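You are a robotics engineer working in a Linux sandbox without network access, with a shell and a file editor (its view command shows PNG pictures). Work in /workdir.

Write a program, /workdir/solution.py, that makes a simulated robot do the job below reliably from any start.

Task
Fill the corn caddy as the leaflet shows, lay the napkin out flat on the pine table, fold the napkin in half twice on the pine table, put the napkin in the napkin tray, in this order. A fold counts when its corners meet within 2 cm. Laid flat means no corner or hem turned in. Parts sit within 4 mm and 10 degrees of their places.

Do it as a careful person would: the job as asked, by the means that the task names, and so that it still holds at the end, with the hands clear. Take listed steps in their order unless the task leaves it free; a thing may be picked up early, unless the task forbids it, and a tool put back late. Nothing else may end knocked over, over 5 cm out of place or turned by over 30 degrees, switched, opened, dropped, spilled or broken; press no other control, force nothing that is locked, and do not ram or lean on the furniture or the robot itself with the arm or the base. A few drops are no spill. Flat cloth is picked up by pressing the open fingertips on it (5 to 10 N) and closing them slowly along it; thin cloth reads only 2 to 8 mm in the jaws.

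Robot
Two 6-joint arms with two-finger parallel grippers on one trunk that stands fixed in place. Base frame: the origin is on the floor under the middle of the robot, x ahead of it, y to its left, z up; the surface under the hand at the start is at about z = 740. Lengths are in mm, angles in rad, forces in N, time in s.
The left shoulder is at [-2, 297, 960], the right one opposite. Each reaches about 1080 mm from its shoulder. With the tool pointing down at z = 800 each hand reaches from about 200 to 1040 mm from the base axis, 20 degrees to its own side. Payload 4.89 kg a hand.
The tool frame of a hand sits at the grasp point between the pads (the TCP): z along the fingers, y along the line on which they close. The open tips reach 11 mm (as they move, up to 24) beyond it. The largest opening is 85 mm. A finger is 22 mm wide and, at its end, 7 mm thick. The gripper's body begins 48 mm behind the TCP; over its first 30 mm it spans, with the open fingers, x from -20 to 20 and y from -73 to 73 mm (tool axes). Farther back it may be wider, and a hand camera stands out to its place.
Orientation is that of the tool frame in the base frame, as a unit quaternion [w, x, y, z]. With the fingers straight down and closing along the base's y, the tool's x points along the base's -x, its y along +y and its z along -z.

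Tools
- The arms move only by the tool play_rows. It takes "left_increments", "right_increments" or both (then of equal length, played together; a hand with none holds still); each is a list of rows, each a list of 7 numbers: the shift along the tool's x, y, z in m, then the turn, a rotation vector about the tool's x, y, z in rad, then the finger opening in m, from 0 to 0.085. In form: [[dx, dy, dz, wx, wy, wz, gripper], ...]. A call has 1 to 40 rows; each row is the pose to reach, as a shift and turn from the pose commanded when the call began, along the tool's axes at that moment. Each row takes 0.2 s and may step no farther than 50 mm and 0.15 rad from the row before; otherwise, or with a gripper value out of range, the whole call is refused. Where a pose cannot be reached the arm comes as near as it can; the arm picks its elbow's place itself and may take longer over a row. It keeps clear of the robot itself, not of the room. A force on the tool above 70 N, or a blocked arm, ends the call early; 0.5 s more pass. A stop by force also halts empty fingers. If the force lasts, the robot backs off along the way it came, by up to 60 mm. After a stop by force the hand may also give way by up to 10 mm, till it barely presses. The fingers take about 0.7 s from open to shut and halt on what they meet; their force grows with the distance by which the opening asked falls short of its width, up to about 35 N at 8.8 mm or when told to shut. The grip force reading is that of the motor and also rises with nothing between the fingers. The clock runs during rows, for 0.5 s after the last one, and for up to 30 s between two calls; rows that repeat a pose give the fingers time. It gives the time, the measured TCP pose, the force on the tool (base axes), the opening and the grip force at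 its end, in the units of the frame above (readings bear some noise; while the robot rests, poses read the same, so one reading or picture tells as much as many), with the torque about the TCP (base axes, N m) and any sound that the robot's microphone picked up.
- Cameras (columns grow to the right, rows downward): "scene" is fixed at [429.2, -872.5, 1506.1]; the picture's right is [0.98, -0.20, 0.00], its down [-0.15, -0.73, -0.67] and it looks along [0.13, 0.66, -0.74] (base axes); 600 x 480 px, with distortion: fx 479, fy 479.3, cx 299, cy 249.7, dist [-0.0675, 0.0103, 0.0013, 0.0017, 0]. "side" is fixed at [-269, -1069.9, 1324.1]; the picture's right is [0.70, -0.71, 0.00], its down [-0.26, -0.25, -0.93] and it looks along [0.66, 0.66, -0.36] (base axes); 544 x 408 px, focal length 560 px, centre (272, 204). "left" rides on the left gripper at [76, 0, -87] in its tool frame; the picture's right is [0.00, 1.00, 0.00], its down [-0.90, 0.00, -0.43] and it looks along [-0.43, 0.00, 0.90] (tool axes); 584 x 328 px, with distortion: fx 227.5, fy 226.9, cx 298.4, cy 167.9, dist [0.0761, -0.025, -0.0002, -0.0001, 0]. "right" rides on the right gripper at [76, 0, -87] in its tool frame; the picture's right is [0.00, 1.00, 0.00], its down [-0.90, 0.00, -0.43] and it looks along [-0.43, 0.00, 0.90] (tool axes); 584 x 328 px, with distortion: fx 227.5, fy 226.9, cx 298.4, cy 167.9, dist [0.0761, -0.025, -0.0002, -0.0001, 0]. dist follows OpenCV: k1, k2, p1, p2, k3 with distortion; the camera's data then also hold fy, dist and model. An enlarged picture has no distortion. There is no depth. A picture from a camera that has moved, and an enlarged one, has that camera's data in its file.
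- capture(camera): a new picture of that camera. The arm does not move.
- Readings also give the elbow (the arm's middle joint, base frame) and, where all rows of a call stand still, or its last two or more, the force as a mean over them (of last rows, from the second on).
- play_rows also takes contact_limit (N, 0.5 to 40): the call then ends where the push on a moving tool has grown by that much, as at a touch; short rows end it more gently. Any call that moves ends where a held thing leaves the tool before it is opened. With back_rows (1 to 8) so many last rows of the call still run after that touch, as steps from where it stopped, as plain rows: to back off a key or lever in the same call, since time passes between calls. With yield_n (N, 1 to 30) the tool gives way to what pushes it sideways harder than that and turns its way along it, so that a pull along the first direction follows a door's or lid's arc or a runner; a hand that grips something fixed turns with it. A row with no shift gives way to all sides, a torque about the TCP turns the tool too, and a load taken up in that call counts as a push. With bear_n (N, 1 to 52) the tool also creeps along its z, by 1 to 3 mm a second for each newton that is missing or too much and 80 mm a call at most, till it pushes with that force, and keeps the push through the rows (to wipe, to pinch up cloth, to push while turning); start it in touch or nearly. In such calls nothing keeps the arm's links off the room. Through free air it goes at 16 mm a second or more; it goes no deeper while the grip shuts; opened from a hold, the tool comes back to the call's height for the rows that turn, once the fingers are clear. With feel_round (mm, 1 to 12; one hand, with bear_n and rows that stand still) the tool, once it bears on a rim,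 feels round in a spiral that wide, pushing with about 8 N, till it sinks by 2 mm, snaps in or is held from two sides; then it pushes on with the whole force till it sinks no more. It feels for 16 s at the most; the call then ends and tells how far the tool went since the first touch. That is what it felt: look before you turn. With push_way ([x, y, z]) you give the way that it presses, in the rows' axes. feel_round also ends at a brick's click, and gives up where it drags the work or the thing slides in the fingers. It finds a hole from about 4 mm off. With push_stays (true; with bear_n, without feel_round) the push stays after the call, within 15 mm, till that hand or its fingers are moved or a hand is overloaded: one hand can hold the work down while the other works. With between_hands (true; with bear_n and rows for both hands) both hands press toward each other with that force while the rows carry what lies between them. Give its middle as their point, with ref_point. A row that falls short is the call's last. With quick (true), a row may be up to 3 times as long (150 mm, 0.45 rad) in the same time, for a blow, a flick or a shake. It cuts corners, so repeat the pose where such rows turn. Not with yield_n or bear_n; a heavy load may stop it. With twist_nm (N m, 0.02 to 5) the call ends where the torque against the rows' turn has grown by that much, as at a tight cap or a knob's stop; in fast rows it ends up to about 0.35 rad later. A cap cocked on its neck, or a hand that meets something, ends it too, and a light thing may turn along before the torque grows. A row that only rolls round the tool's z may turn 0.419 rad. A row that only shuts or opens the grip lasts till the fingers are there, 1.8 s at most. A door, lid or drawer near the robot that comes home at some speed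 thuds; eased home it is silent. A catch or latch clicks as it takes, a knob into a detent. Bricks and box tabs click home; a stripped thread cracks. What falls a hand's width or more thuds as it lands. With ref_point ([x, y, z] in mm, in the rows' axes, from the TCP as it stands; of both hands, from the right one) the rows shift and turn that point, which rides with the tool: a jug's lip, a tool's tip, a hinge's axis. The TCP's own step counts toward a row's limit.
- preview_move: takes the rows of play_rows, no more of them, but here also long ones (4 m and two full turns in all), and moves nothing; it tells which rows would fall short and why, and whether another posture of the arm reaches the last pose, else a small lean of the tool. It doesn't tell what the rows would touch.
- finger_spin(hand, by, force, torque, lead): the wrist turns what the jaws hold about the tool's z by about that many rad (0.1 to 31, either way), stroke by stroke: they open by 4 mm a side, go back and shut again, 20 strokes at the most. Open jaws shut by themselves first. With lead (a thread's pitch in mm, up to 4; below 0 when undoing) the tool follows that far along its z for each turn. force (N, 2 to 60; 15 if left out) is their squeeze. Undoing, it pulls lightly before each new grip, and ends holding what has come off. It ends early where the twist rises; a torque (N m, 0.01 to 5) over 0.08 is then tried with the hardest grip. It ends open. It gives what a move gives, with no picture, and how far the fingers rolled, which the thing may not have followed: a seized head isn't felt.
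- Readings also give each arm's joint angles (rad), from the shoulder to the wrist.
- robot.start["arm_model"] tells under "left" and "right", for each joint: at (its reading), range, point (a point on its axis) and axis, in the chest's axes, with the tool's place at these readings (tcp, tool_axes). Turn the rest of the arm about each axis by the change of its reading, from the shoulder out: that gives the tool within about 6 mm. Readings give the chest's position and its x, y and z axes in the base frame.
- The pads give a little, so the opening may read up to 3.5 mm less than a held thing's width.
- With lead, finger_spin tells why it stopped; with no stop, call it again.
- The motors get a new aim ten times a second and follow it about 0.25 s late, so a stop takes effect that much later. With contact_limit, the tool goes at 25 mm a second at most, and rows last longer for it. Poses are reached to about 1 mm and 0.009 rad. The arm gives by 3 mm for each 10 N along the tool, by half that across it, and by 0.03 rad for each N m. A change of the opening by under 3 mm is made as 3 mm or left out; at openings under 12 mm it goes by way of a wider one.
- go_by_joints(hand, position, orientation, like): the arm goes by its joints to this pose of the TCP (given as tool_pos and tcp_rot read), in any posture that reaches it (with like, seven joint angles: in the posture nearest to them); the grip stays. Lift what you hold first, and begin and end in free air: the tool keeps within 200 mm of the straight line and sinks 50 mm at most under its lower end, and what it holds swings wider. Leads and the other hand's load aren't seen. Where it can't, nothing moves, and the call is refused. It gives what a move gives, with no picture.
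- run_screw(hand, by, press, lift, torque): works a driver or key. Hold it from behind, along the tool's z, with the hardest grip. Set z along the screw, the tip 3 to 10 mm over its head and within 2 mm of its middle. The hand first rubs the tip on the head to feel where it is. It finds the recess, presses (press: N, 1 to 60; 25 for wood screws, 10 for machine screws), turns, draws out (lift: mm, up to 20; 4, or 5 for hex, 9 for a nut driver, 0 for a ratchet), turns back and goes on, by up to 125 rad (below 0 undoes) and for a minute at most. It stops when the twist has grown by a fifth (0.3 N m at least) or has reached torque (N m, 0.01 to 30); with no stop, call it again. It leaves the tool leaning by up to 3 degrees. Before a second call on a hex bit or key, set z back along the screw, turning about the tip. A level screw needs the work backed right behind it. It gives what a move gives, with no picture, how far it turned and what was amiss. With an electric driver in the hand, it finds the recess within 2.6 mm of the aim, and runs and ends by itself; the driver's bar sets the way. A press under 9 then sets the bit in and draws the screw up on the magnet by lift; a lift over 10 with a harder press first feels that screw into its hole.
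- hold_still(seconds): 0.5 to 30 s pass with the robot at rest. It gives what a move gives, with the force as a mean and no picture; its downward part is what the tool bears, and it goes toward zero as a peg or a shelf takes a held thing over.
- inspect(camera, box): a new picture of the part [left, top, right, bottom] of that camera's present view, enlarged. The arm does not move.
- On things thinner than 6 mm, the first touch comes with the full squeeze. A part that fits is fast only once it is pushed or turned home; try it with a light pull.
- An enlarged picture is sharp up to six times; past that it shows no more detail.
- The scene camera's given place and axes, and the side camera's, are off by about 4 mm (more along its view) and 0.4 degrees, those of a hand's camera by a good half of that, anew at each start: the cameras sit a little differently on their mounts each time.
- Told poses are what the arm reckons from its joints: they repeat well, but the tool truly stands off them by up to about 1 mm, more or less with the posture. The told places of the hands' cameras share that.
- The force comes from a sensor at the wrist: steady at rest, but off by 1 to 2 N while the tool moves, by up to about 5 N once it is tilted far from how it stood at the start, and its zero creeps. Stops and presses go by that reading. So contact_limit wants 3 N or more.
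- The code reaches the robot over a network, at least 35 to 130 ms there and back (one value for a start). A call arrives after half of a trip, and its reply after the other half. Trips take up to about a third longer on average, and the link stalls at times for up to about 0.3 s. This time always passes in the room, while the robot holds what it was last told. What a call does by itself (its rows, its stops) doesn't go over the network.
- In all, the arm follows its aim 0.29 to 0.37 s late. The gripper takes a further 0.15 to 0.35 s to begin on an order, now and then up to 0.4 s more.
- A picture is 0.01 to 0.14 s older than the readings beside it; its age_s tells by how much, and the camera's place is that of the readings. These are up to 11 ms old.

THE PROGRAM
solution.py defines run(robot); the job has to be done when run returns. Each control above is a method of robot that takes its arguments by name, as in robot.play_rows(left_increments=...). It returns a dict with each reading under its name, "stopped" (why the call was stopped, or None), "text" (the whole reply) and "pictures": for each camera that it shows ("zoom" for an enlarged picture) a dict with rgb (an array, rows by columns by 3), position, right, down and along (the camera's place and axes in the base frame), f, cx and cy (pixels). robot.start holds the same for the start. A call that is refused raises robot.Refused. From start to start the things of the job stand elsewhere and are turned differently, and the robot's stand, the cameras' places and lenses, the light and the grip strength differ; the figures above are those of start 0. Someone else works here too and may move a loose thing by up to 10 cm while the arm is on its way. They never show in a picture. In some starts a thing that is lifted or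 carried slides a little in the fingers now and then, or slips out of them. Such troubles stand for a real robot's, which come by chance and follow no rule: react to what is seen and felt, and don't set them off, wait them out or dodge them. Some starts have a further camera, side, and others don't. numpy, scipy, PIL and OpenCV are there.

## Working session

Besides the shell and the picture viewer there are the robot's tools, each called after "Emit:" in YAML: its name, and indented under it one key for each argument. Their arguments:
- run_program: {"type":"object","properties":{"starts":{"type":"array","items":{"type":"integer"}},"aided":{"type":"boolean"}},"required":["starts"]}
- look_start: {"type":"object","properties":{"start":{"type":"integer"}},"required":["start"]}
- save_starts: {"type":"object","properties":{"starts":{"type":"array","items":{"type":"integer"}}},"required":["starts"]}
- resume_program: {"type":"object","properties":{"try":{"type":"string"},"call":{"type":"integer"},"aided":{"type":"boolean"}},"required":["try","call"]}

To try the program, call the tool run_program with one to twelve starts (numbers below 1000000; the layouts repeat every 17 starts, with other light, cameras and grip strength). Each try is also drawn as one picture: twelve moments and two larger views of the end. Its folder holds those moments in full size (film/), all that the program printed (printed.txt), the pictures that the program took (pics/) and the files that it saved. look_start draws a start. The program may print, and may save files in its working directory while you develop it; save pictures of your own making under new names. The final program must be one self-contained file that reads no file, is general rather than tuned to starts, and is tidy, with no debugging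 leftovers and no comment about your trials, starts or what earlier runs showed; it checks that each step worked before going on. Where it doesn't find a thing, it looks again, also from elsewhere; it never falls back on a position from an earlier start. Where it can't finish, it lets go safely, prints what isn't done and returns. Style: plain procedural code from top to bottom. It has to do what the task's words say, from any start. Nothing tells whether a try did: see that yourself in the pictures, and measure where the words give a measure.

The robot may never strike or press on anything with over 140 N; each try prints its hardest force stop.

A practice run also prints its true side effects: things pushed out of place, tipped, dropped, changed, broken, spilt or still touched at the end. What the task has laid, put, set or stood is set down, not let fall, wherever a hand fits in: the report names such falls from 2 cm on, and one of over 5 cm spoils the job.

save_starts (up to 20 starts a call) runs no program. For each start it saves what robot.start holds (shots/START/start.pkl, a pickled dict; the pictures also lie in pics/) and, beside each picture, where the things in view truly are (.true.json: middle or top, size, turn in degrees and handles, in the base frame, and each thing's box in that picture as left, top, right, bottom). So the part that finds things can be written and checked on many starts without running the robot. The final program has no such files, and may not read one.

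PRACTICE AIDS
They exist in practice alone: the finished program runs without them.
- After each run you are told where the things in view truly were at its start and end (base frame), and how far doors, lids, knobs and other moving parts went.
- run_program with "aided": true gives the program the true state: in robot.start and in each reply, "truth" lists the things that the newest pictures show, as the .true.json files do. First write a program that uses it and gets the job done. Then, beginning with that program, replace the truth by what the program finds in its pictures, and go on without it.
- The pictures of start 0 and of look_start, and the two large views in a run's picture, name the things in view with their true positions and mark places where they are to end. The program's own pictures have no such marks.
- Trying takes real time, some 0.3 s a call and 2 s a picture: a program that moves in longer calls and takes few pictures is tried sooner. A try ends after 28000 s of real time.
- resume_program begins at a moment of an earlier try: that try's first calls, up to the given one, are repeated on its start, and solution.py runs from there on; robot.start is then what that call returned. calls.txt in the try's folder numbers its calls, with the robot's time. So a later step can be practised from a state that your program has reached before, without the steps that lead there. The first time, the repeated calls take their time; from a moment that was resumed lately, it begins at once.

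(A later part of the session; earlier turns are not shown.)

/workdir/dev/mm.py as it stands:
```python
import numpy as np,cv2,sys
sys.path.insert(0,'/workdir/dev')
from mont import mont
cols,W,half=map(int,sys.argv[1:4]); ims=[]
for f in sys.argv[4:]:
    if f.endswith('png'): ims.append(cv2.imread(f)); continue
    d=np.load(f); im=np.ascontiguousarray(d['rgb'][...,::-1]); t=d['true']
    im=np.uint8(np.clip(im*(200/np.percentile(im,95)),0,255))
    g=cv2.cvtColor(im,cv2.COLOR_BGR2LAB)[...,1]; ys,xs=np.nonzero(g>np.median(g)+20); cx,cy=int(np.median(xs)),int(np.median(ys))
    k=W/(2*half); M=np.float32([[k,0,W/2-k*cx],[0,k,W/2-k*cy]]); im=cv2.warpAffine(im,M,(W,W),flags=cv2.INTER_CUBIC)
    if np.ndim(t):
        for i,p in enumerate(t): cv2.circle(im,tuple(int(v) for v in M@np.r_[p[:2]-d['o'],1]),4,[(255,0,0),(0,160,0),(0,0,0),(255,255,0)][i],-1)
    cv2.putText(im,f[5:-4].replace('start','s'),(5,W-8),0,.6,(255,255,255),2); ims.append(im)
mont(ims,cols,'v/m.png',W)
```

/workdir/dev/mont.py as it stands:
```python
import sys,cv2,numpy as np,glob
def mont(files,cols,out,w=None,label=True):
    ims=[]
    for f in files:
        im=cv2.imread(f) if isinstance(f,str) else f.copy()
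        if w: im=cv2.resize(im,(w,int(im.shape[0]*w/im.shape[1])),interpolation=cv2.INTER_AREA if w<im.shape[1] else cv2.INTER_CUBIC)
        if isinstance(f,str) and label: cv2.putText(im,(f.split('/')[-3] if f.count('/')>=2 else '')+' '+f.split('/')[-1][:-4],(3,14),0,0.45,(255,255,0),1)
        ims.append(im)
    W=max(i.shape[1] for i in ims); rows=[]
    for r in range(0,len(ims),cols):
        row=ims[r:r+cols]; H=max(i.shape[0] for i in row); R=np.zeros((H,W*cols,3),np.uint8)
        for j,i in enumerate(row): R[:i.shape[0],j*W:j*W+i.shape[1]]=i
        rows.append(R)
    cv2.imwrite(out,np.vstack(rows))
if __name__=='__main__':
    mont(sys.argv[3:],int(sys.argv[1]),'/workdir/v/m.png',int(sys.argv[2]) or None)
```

```bash
cd /workdir; for d in runs/01[3-6]*; do echo $d; cut -c1-200 $d/log.txt; done; python3 dev/mm.py 4 420 140 runs/01[3-6]*/map01.npz runs/01[3-6]*/tray.npz
```

```text
runs/013_start11
82.8 counter 0 V 0 21:08:14
92.5 pinch [[426, 60, 766], [427, -81, 766]] [3.7, 7.8]
95.1 hang [[543, 71, 944], [542, -72, 944]] [3.7, 1.6]
97.5 laid [[327, 70, 770], [327, -71, 774]] [3.7, 1.6]
101.0 VIEW 1 fold2 [[491, 76, 741], [487, 66, 741], [459, 75, 741], [492, 73, 743]] 0.25 miss None
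101.0 GAPS f2 [11, 33, 29, 3, 32, 9]
101.0 box [176, 170, 175, 187]
106.2 pinch tray [[317, 75, 766], [312, -62, 766]] [2.8, 2.5]
110.3 hang [[445, 416, 957], [461, 279, 954]] [2.8, 1.9]
112.3 in [[309, 399, 820], [304, 260, 797]] [2.8, 1.9]
115.8 GAPS tray [7, 51, 48, 5, 55, 4]
115.8 real 399 21:14:52
runs/014_start11
82.8 counter 1 V 1 21:15:40
92.2 pinch [[426, 59, 766], [426, -81, 766]] [3.7, 3.1]
94.9 hang [[542, 72, 945], [543, -72, 945]] [1.6, 1.2]
97.3 laid [[327, 71, 771], [328, -72, 769]] [1.6, 1.2]
100.8 VIEW 1 fold2 [[521, -32, 741], [405, -32, 741], [475, 96, 742], [476, 87, 742]] 0.28 miss None
100.8 GAPS f2 [116, 9, 146, 127, 136, 139]
100.8 box [180, 171, 204, 224]
110.7 pinch tray [[340, 79, 766], [344, -61, 766]] [3.1, 2.5]
114.7 hang [[445, 417, 957], [462, 278, 954]] [3.1, 2.5]
116.8 in [[310, 401, 821], [302, 259, 796]] [3.1, 2.5]
120.2 GAPS tray [93, 44, 270, 211, 251, 241]
120.2 real 367 21:21:48
runs/015_start11
82.8 counter 2 V 2 21:22:33
86.0 stopped play_rows stopped in row 3 (left hand): the held thing left the tool; the commanded pose is now the 
86.0 pinch [[426, 60, 765], [427, -82, 765]] [30.4, 28.5]
88.7 hang [[542, 71, 955], [542, -72, 954]] [0.0, 0.0]
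91.2 laid [[327, 70, 770], [327, -71, 770]] [0.0, 0.0]
94.7 VIEW 1 fold2 [[594, 70, 741], [259, 71, 752], [257, 72, 753], [591, 74, 742]] 0.48 miss None
94.7 GAPS f2 [335, 334, 2, 5, 337, 332]
94.7 box [172, 333, 177, 340]
100.2 pinch tray [[282, 65, 766], [282, -73, 765]] [6.5, 4.3]
104.2 hang [[446, 417, 957], [461, 278, 955]] [6.8, 4.3]
106.3 in [[310, 400, 821], [302, 259, 797]] [7.1, 4.3]
109.8 GAPS tray [224, 337, 169, 66, 375, 205]
109.8 real 180 21:25:33
runs/016_start11
82.8 counter 3 V 3 21:26:12
94.0 pinch [[426, 59, 766], [427, -81, 766]] [4.0, 3.1]
96.7 hang [[542, 72, 941], [543, -72, 941]] [4.0, 3.1]
99.2 laid [[328, 70, 771], [328, -72, 770]] [4.3, 3.1]
102.6 VIEW 1 fold2 [[492, 73, 742], [487, 85, 749], [474, 91, 742], [491, 71, 744]] 0.27 miss None
102.6 GAPS f2 [13, 26, 14, 2, 25, 15]
102.6 box [174, 179, 196, 181]
109.4 stopped play_rows stopped in row 9 (right hand): the force on the tool passed its limit at 70 N (the reading
109.4 pinch tray [[332, 75, 766], [332, -62, 767]] [13.9, 12.1]
113.5 hang [[445, 418, 963], [461, 278, 964]] [7.1, 6.8]
115.5 in [[310, 399, 821], [305, 260, 796]] [7.1, 6.8]
119.2 GAPS tray [9, 11, 24, 5, 16, 13]
119.2 real 311 21:31:23
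```

View /workdir/v/m.png

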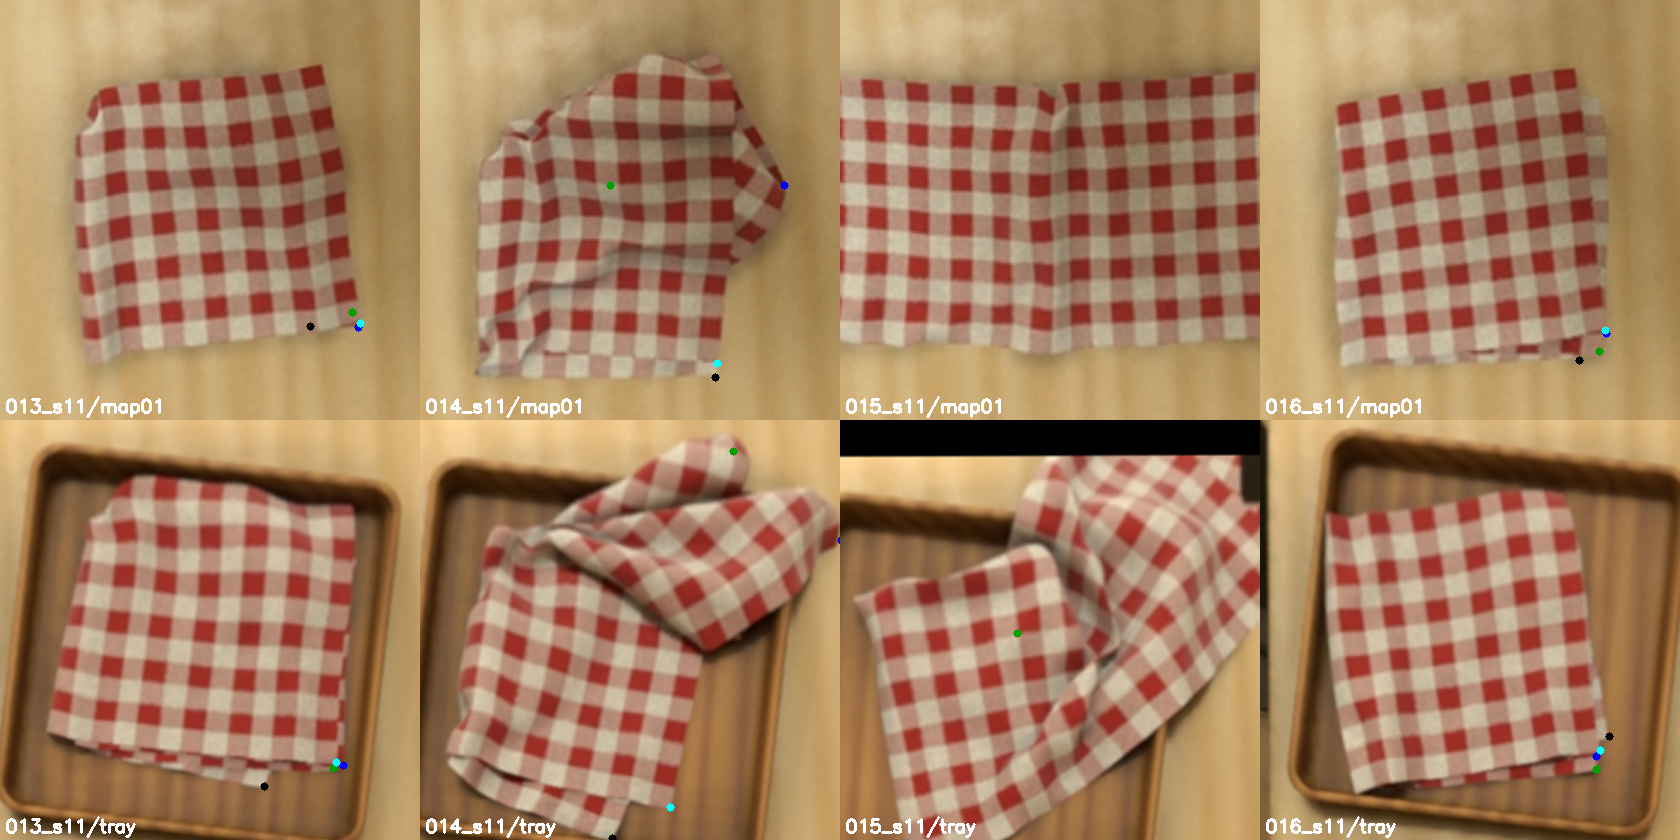

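```bash
cd /workdir; python3 dev/mm.py 3 620 200 runs/010_start11/map03.npz runs/010_start11/map04.npz runs/010_start11/map05.npz runs/010_start8/map04.npz runs/010_start8/map05.npz runs/010_start8/map06.npz
```

```text
(no output)
```

View /workdir/v/m.png

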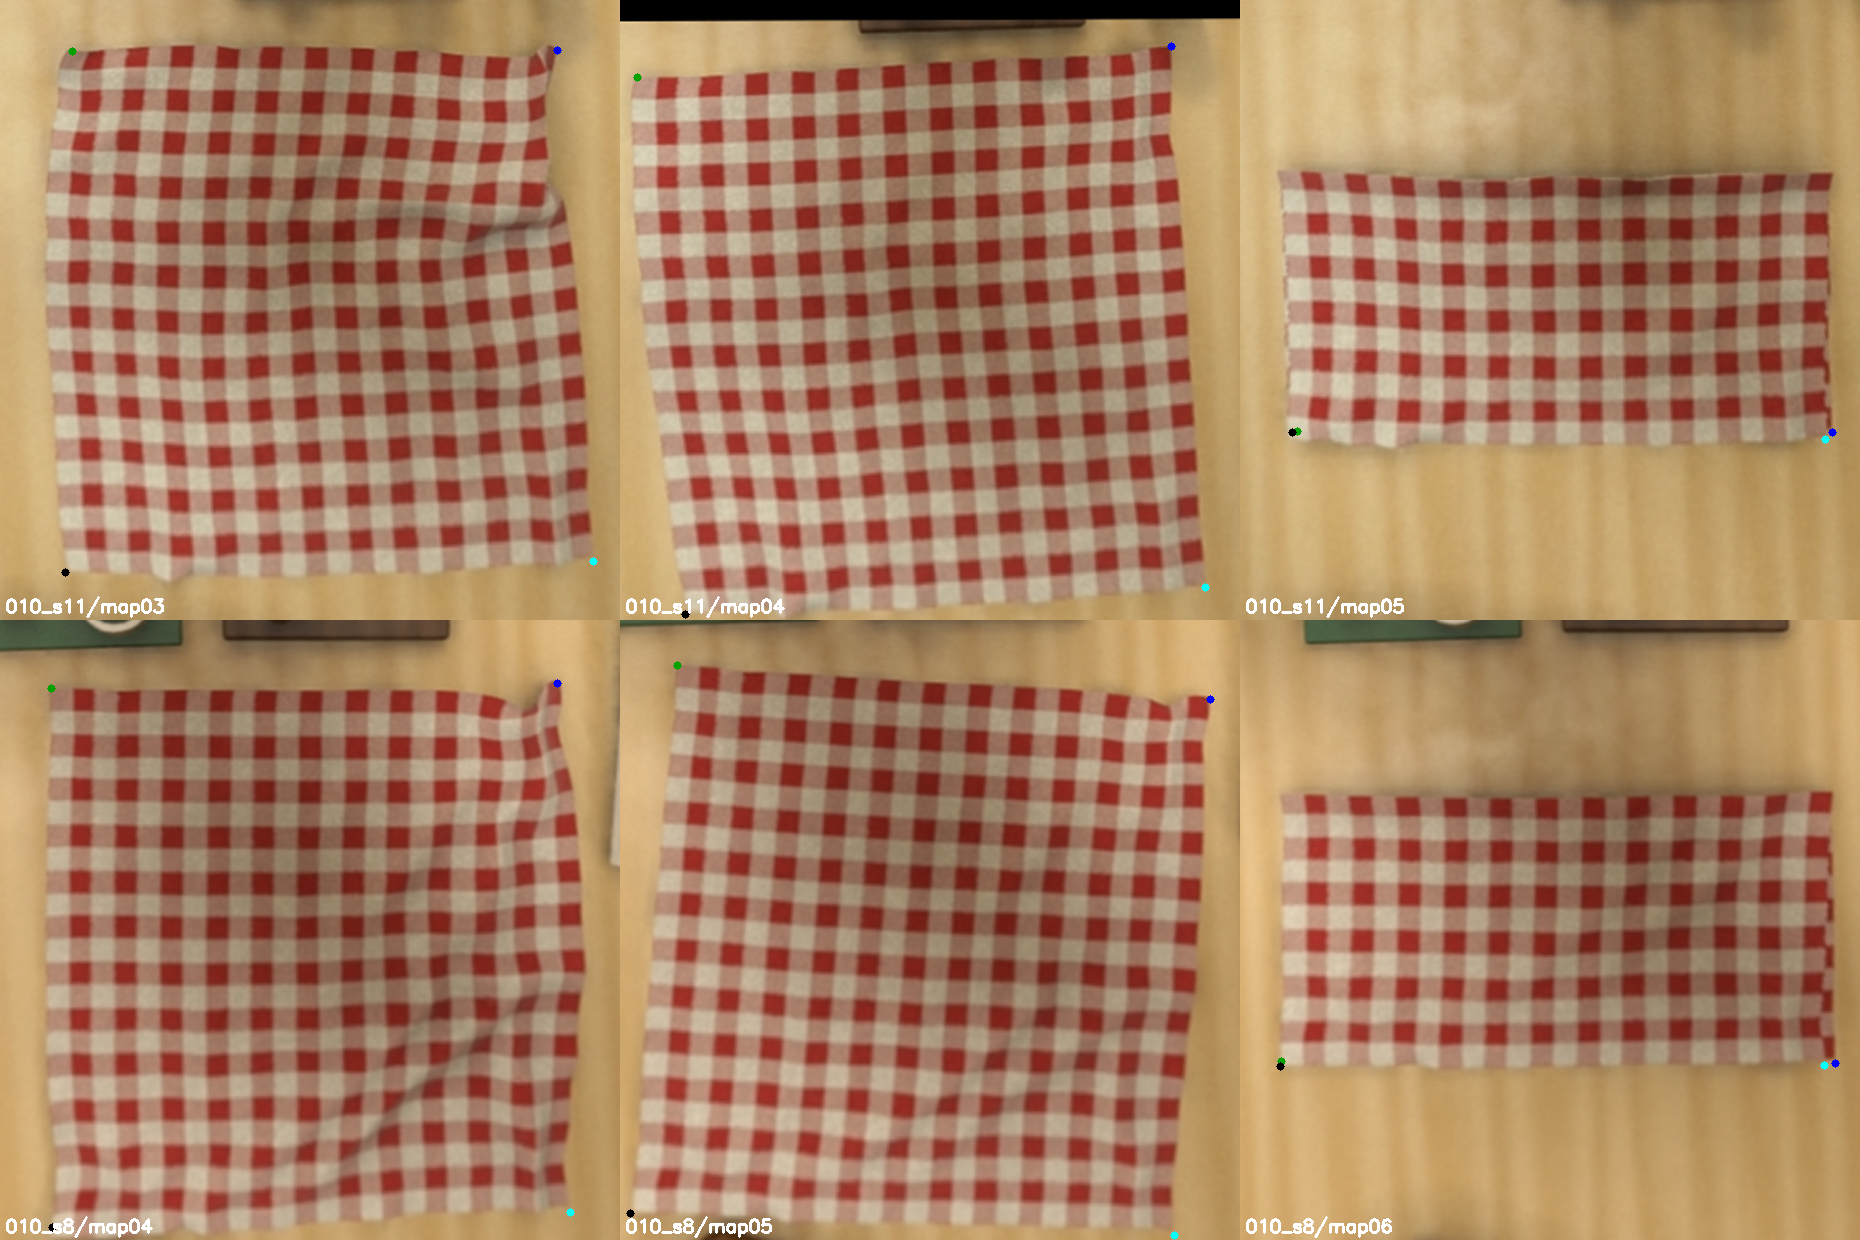

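```bash
cd /workdir; cat dev/kin.py; python3 - <<'E'
import json,glob
for n in range(17):
    T={}
    for f in glob.glob(f'shots/{n}/pics/*.true.json'):
        d=json.load(open(f)); d=d if isinstance(d,list) else d.get('things',d)
        for t in d: T.setdefault(t['name'],[]).append(t)
    tr=[t for t in T.get('napkin tray',[]) if 'top' in t]
    print(n,T['pine table'][0]['top'],tr and (tr[0]['top'],tr[0]['yaw']),T['corn caddy'][0]['centre'],T['seasoning board'][0]['centre'])
E
```

```text
def arm_pose(hand, q):
    m = S['model'][hand]
    R, t, pts, axes = np.eye(3), np.zeros(3), [], []
    for i in (0, 1, 3, 4, 5, 6):
        a = np.array(m['axis'][i]); a = a / np.linalg.norm(a); p = np.array(m['point'][i])
        pts.append(R @ p + t); axes.append(R @ a)
        Ri = cv2.Rodrigues(a * (q[i] - m['at'][i]))[0]
        t = t + R @ (p - Ri @ p); R = R @ Ri
    c = S['chest']
    return R @ np.array(m['tcp']) + t + c, R @ np.array(m['tool_axes']).T, np.array(pts) + c, np.array(axes)
def solve(hand, q, p, R, n=12):
    q = np.array(q, float)
    for _ in range(n):
        pc, Rc, pts, axes = arm_pose(hand, q)
        e = np.r_[(p - pc) / 300, cv2.Rodrigues(R @ Rc.T)[0].ravel()]
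        if np.abs(e).max() < 2e-3: return q, True
        J = np.vstack([np.cross(axes, pc - pts).T / 300, axes.T])
        dq = J.T @ np.linalg.solve(J @ J.T + 1e-4 * np.eye(6), e)
        q[[0, 1, 3, 4, 5, 6]] += dq * min(1, 0.4 / np.abs(dq).max())
    return q, False
def follow(hand, q, way):
    p0, R0, _, _ = arm_pose(hand, q); out=[]
    for p, R in way:
        p=np.array(p,float)
        w = Rot.from_matrix(R0.T @ R).as_rotvec(); n = max(1, int(np.linalg.norm(w) / .15), int(np.linalg.norm(p - p0) / 50)); ok=True; mx=0
        for i in range(1, n + 1):
            q2, o = solve(hand, q, p0 + (p - p0) * i / n, R0 @ Rot.from_rotvec(w * i / n).as_matrix()); ok&=o; mx=max(mx,np.abs(q2-q).max()); q=q2
        out.append((q.copy(),ok,mx)); p0,R0=p,R
    return out
0 [748.0, -240.0, 740.0] ([516.0, 309.0, 746.0], -96.0) [457.0, -394.0, 756.0] [643.0, -370.0, 758.0]
1 [798.0, -190.0, 740.0] ([548.0, 330.0, 746.0], -98.0) [504.0, -323.0, 756.0] [672.0, -307.0, 758.0]
2 [748.0, -290.0, 740.0] ([514.0, 229.0, 746.0], -94.0) [462.0, -391.0, 756.0] [643.0, -420.0, 758.0]
3 [748.0, -290.0, 740.0] ([521.0, 263.0, 746.0], -92.0) [456.0, -397.0, 756.0] [632.0, -408.0, 758.0]
4 [798.0, -190.0, 740.0] ([568.0, 337.0, 746.0], -80.0) [504.0, -331.0, 756.0] [693.0, -320.0, 758.0]
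5 [798.0, -190.0, 740.0] ([577.0, 358.0, 746.0], -76.0) [491.0, -309.0, 756.0] [693.0, -320.0, 758.0]
6 [748.0, -240.0, 740.0] ([507.0, 288.0, 746.0], -81.0) [451.0, -397.0, 756.0] [628.0, -357.0, 758.0]
7 [798.0, -240.0, 740.0] ([552.0, 272.0, 746.0], -95.0) [497.0, -351.0, 756.0] [693.0, -370.0, 758.0]
8 [748.0, -290.0, 740.0] ([535.0, 238.0, 746.0], -67.0) [472.0, -400.0, 756.0] [643.0, -420.0, 758.0]
9 [698.0, -240.0, 740.0] ([477.0, 319.0, 746.0], -67.0) [401.0, -364.0, 756.0] [593.0, -370.0, 758.0]
10 [648.0, -290.0, 740.0] ([435.0, 234.0, 746.0], -71.0) [369.0, -424.0, 756.0] [542.0, -417.0, 758.0]
11 [598.0, -190.0, 740.0] ([349.0, 335.0, 746.0], -83.0) [318.0, -331.0, 756.0] [491.0, -327.0, 758.0]
12 [748.0, -290.0, 740.0] ([537.0, 252.0, 746.0], -90.0) [443.0, -436.0, 756.0] [643.0, -420.0, 758.0]
13 [648.0, -290.0, 740.0] ([436.0, 259.0, 746.0], -90.0) [356.0, -407.0, 756.0] [527.0, -409.0, 758.0]
14 [648.0, -190.0, 740.0] ([388.0, 362.0, 746.0], -88.0) [348.0, -305.0, 756.0] [551.0, -317.0, 758.0]
15 [748.0, -240.0, 740.0] ([529.0, 294.0, 746.0], -106.0) [451.0, -371.0, 756.0] [630.0, -379.0, 758.0]
16 [698.0, -290.0, 740.0] ([442.0, 249.0, 746.0], -85.0) [394.0, -413.0, 756.0] [593.0, -417.0, 758.0]
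```

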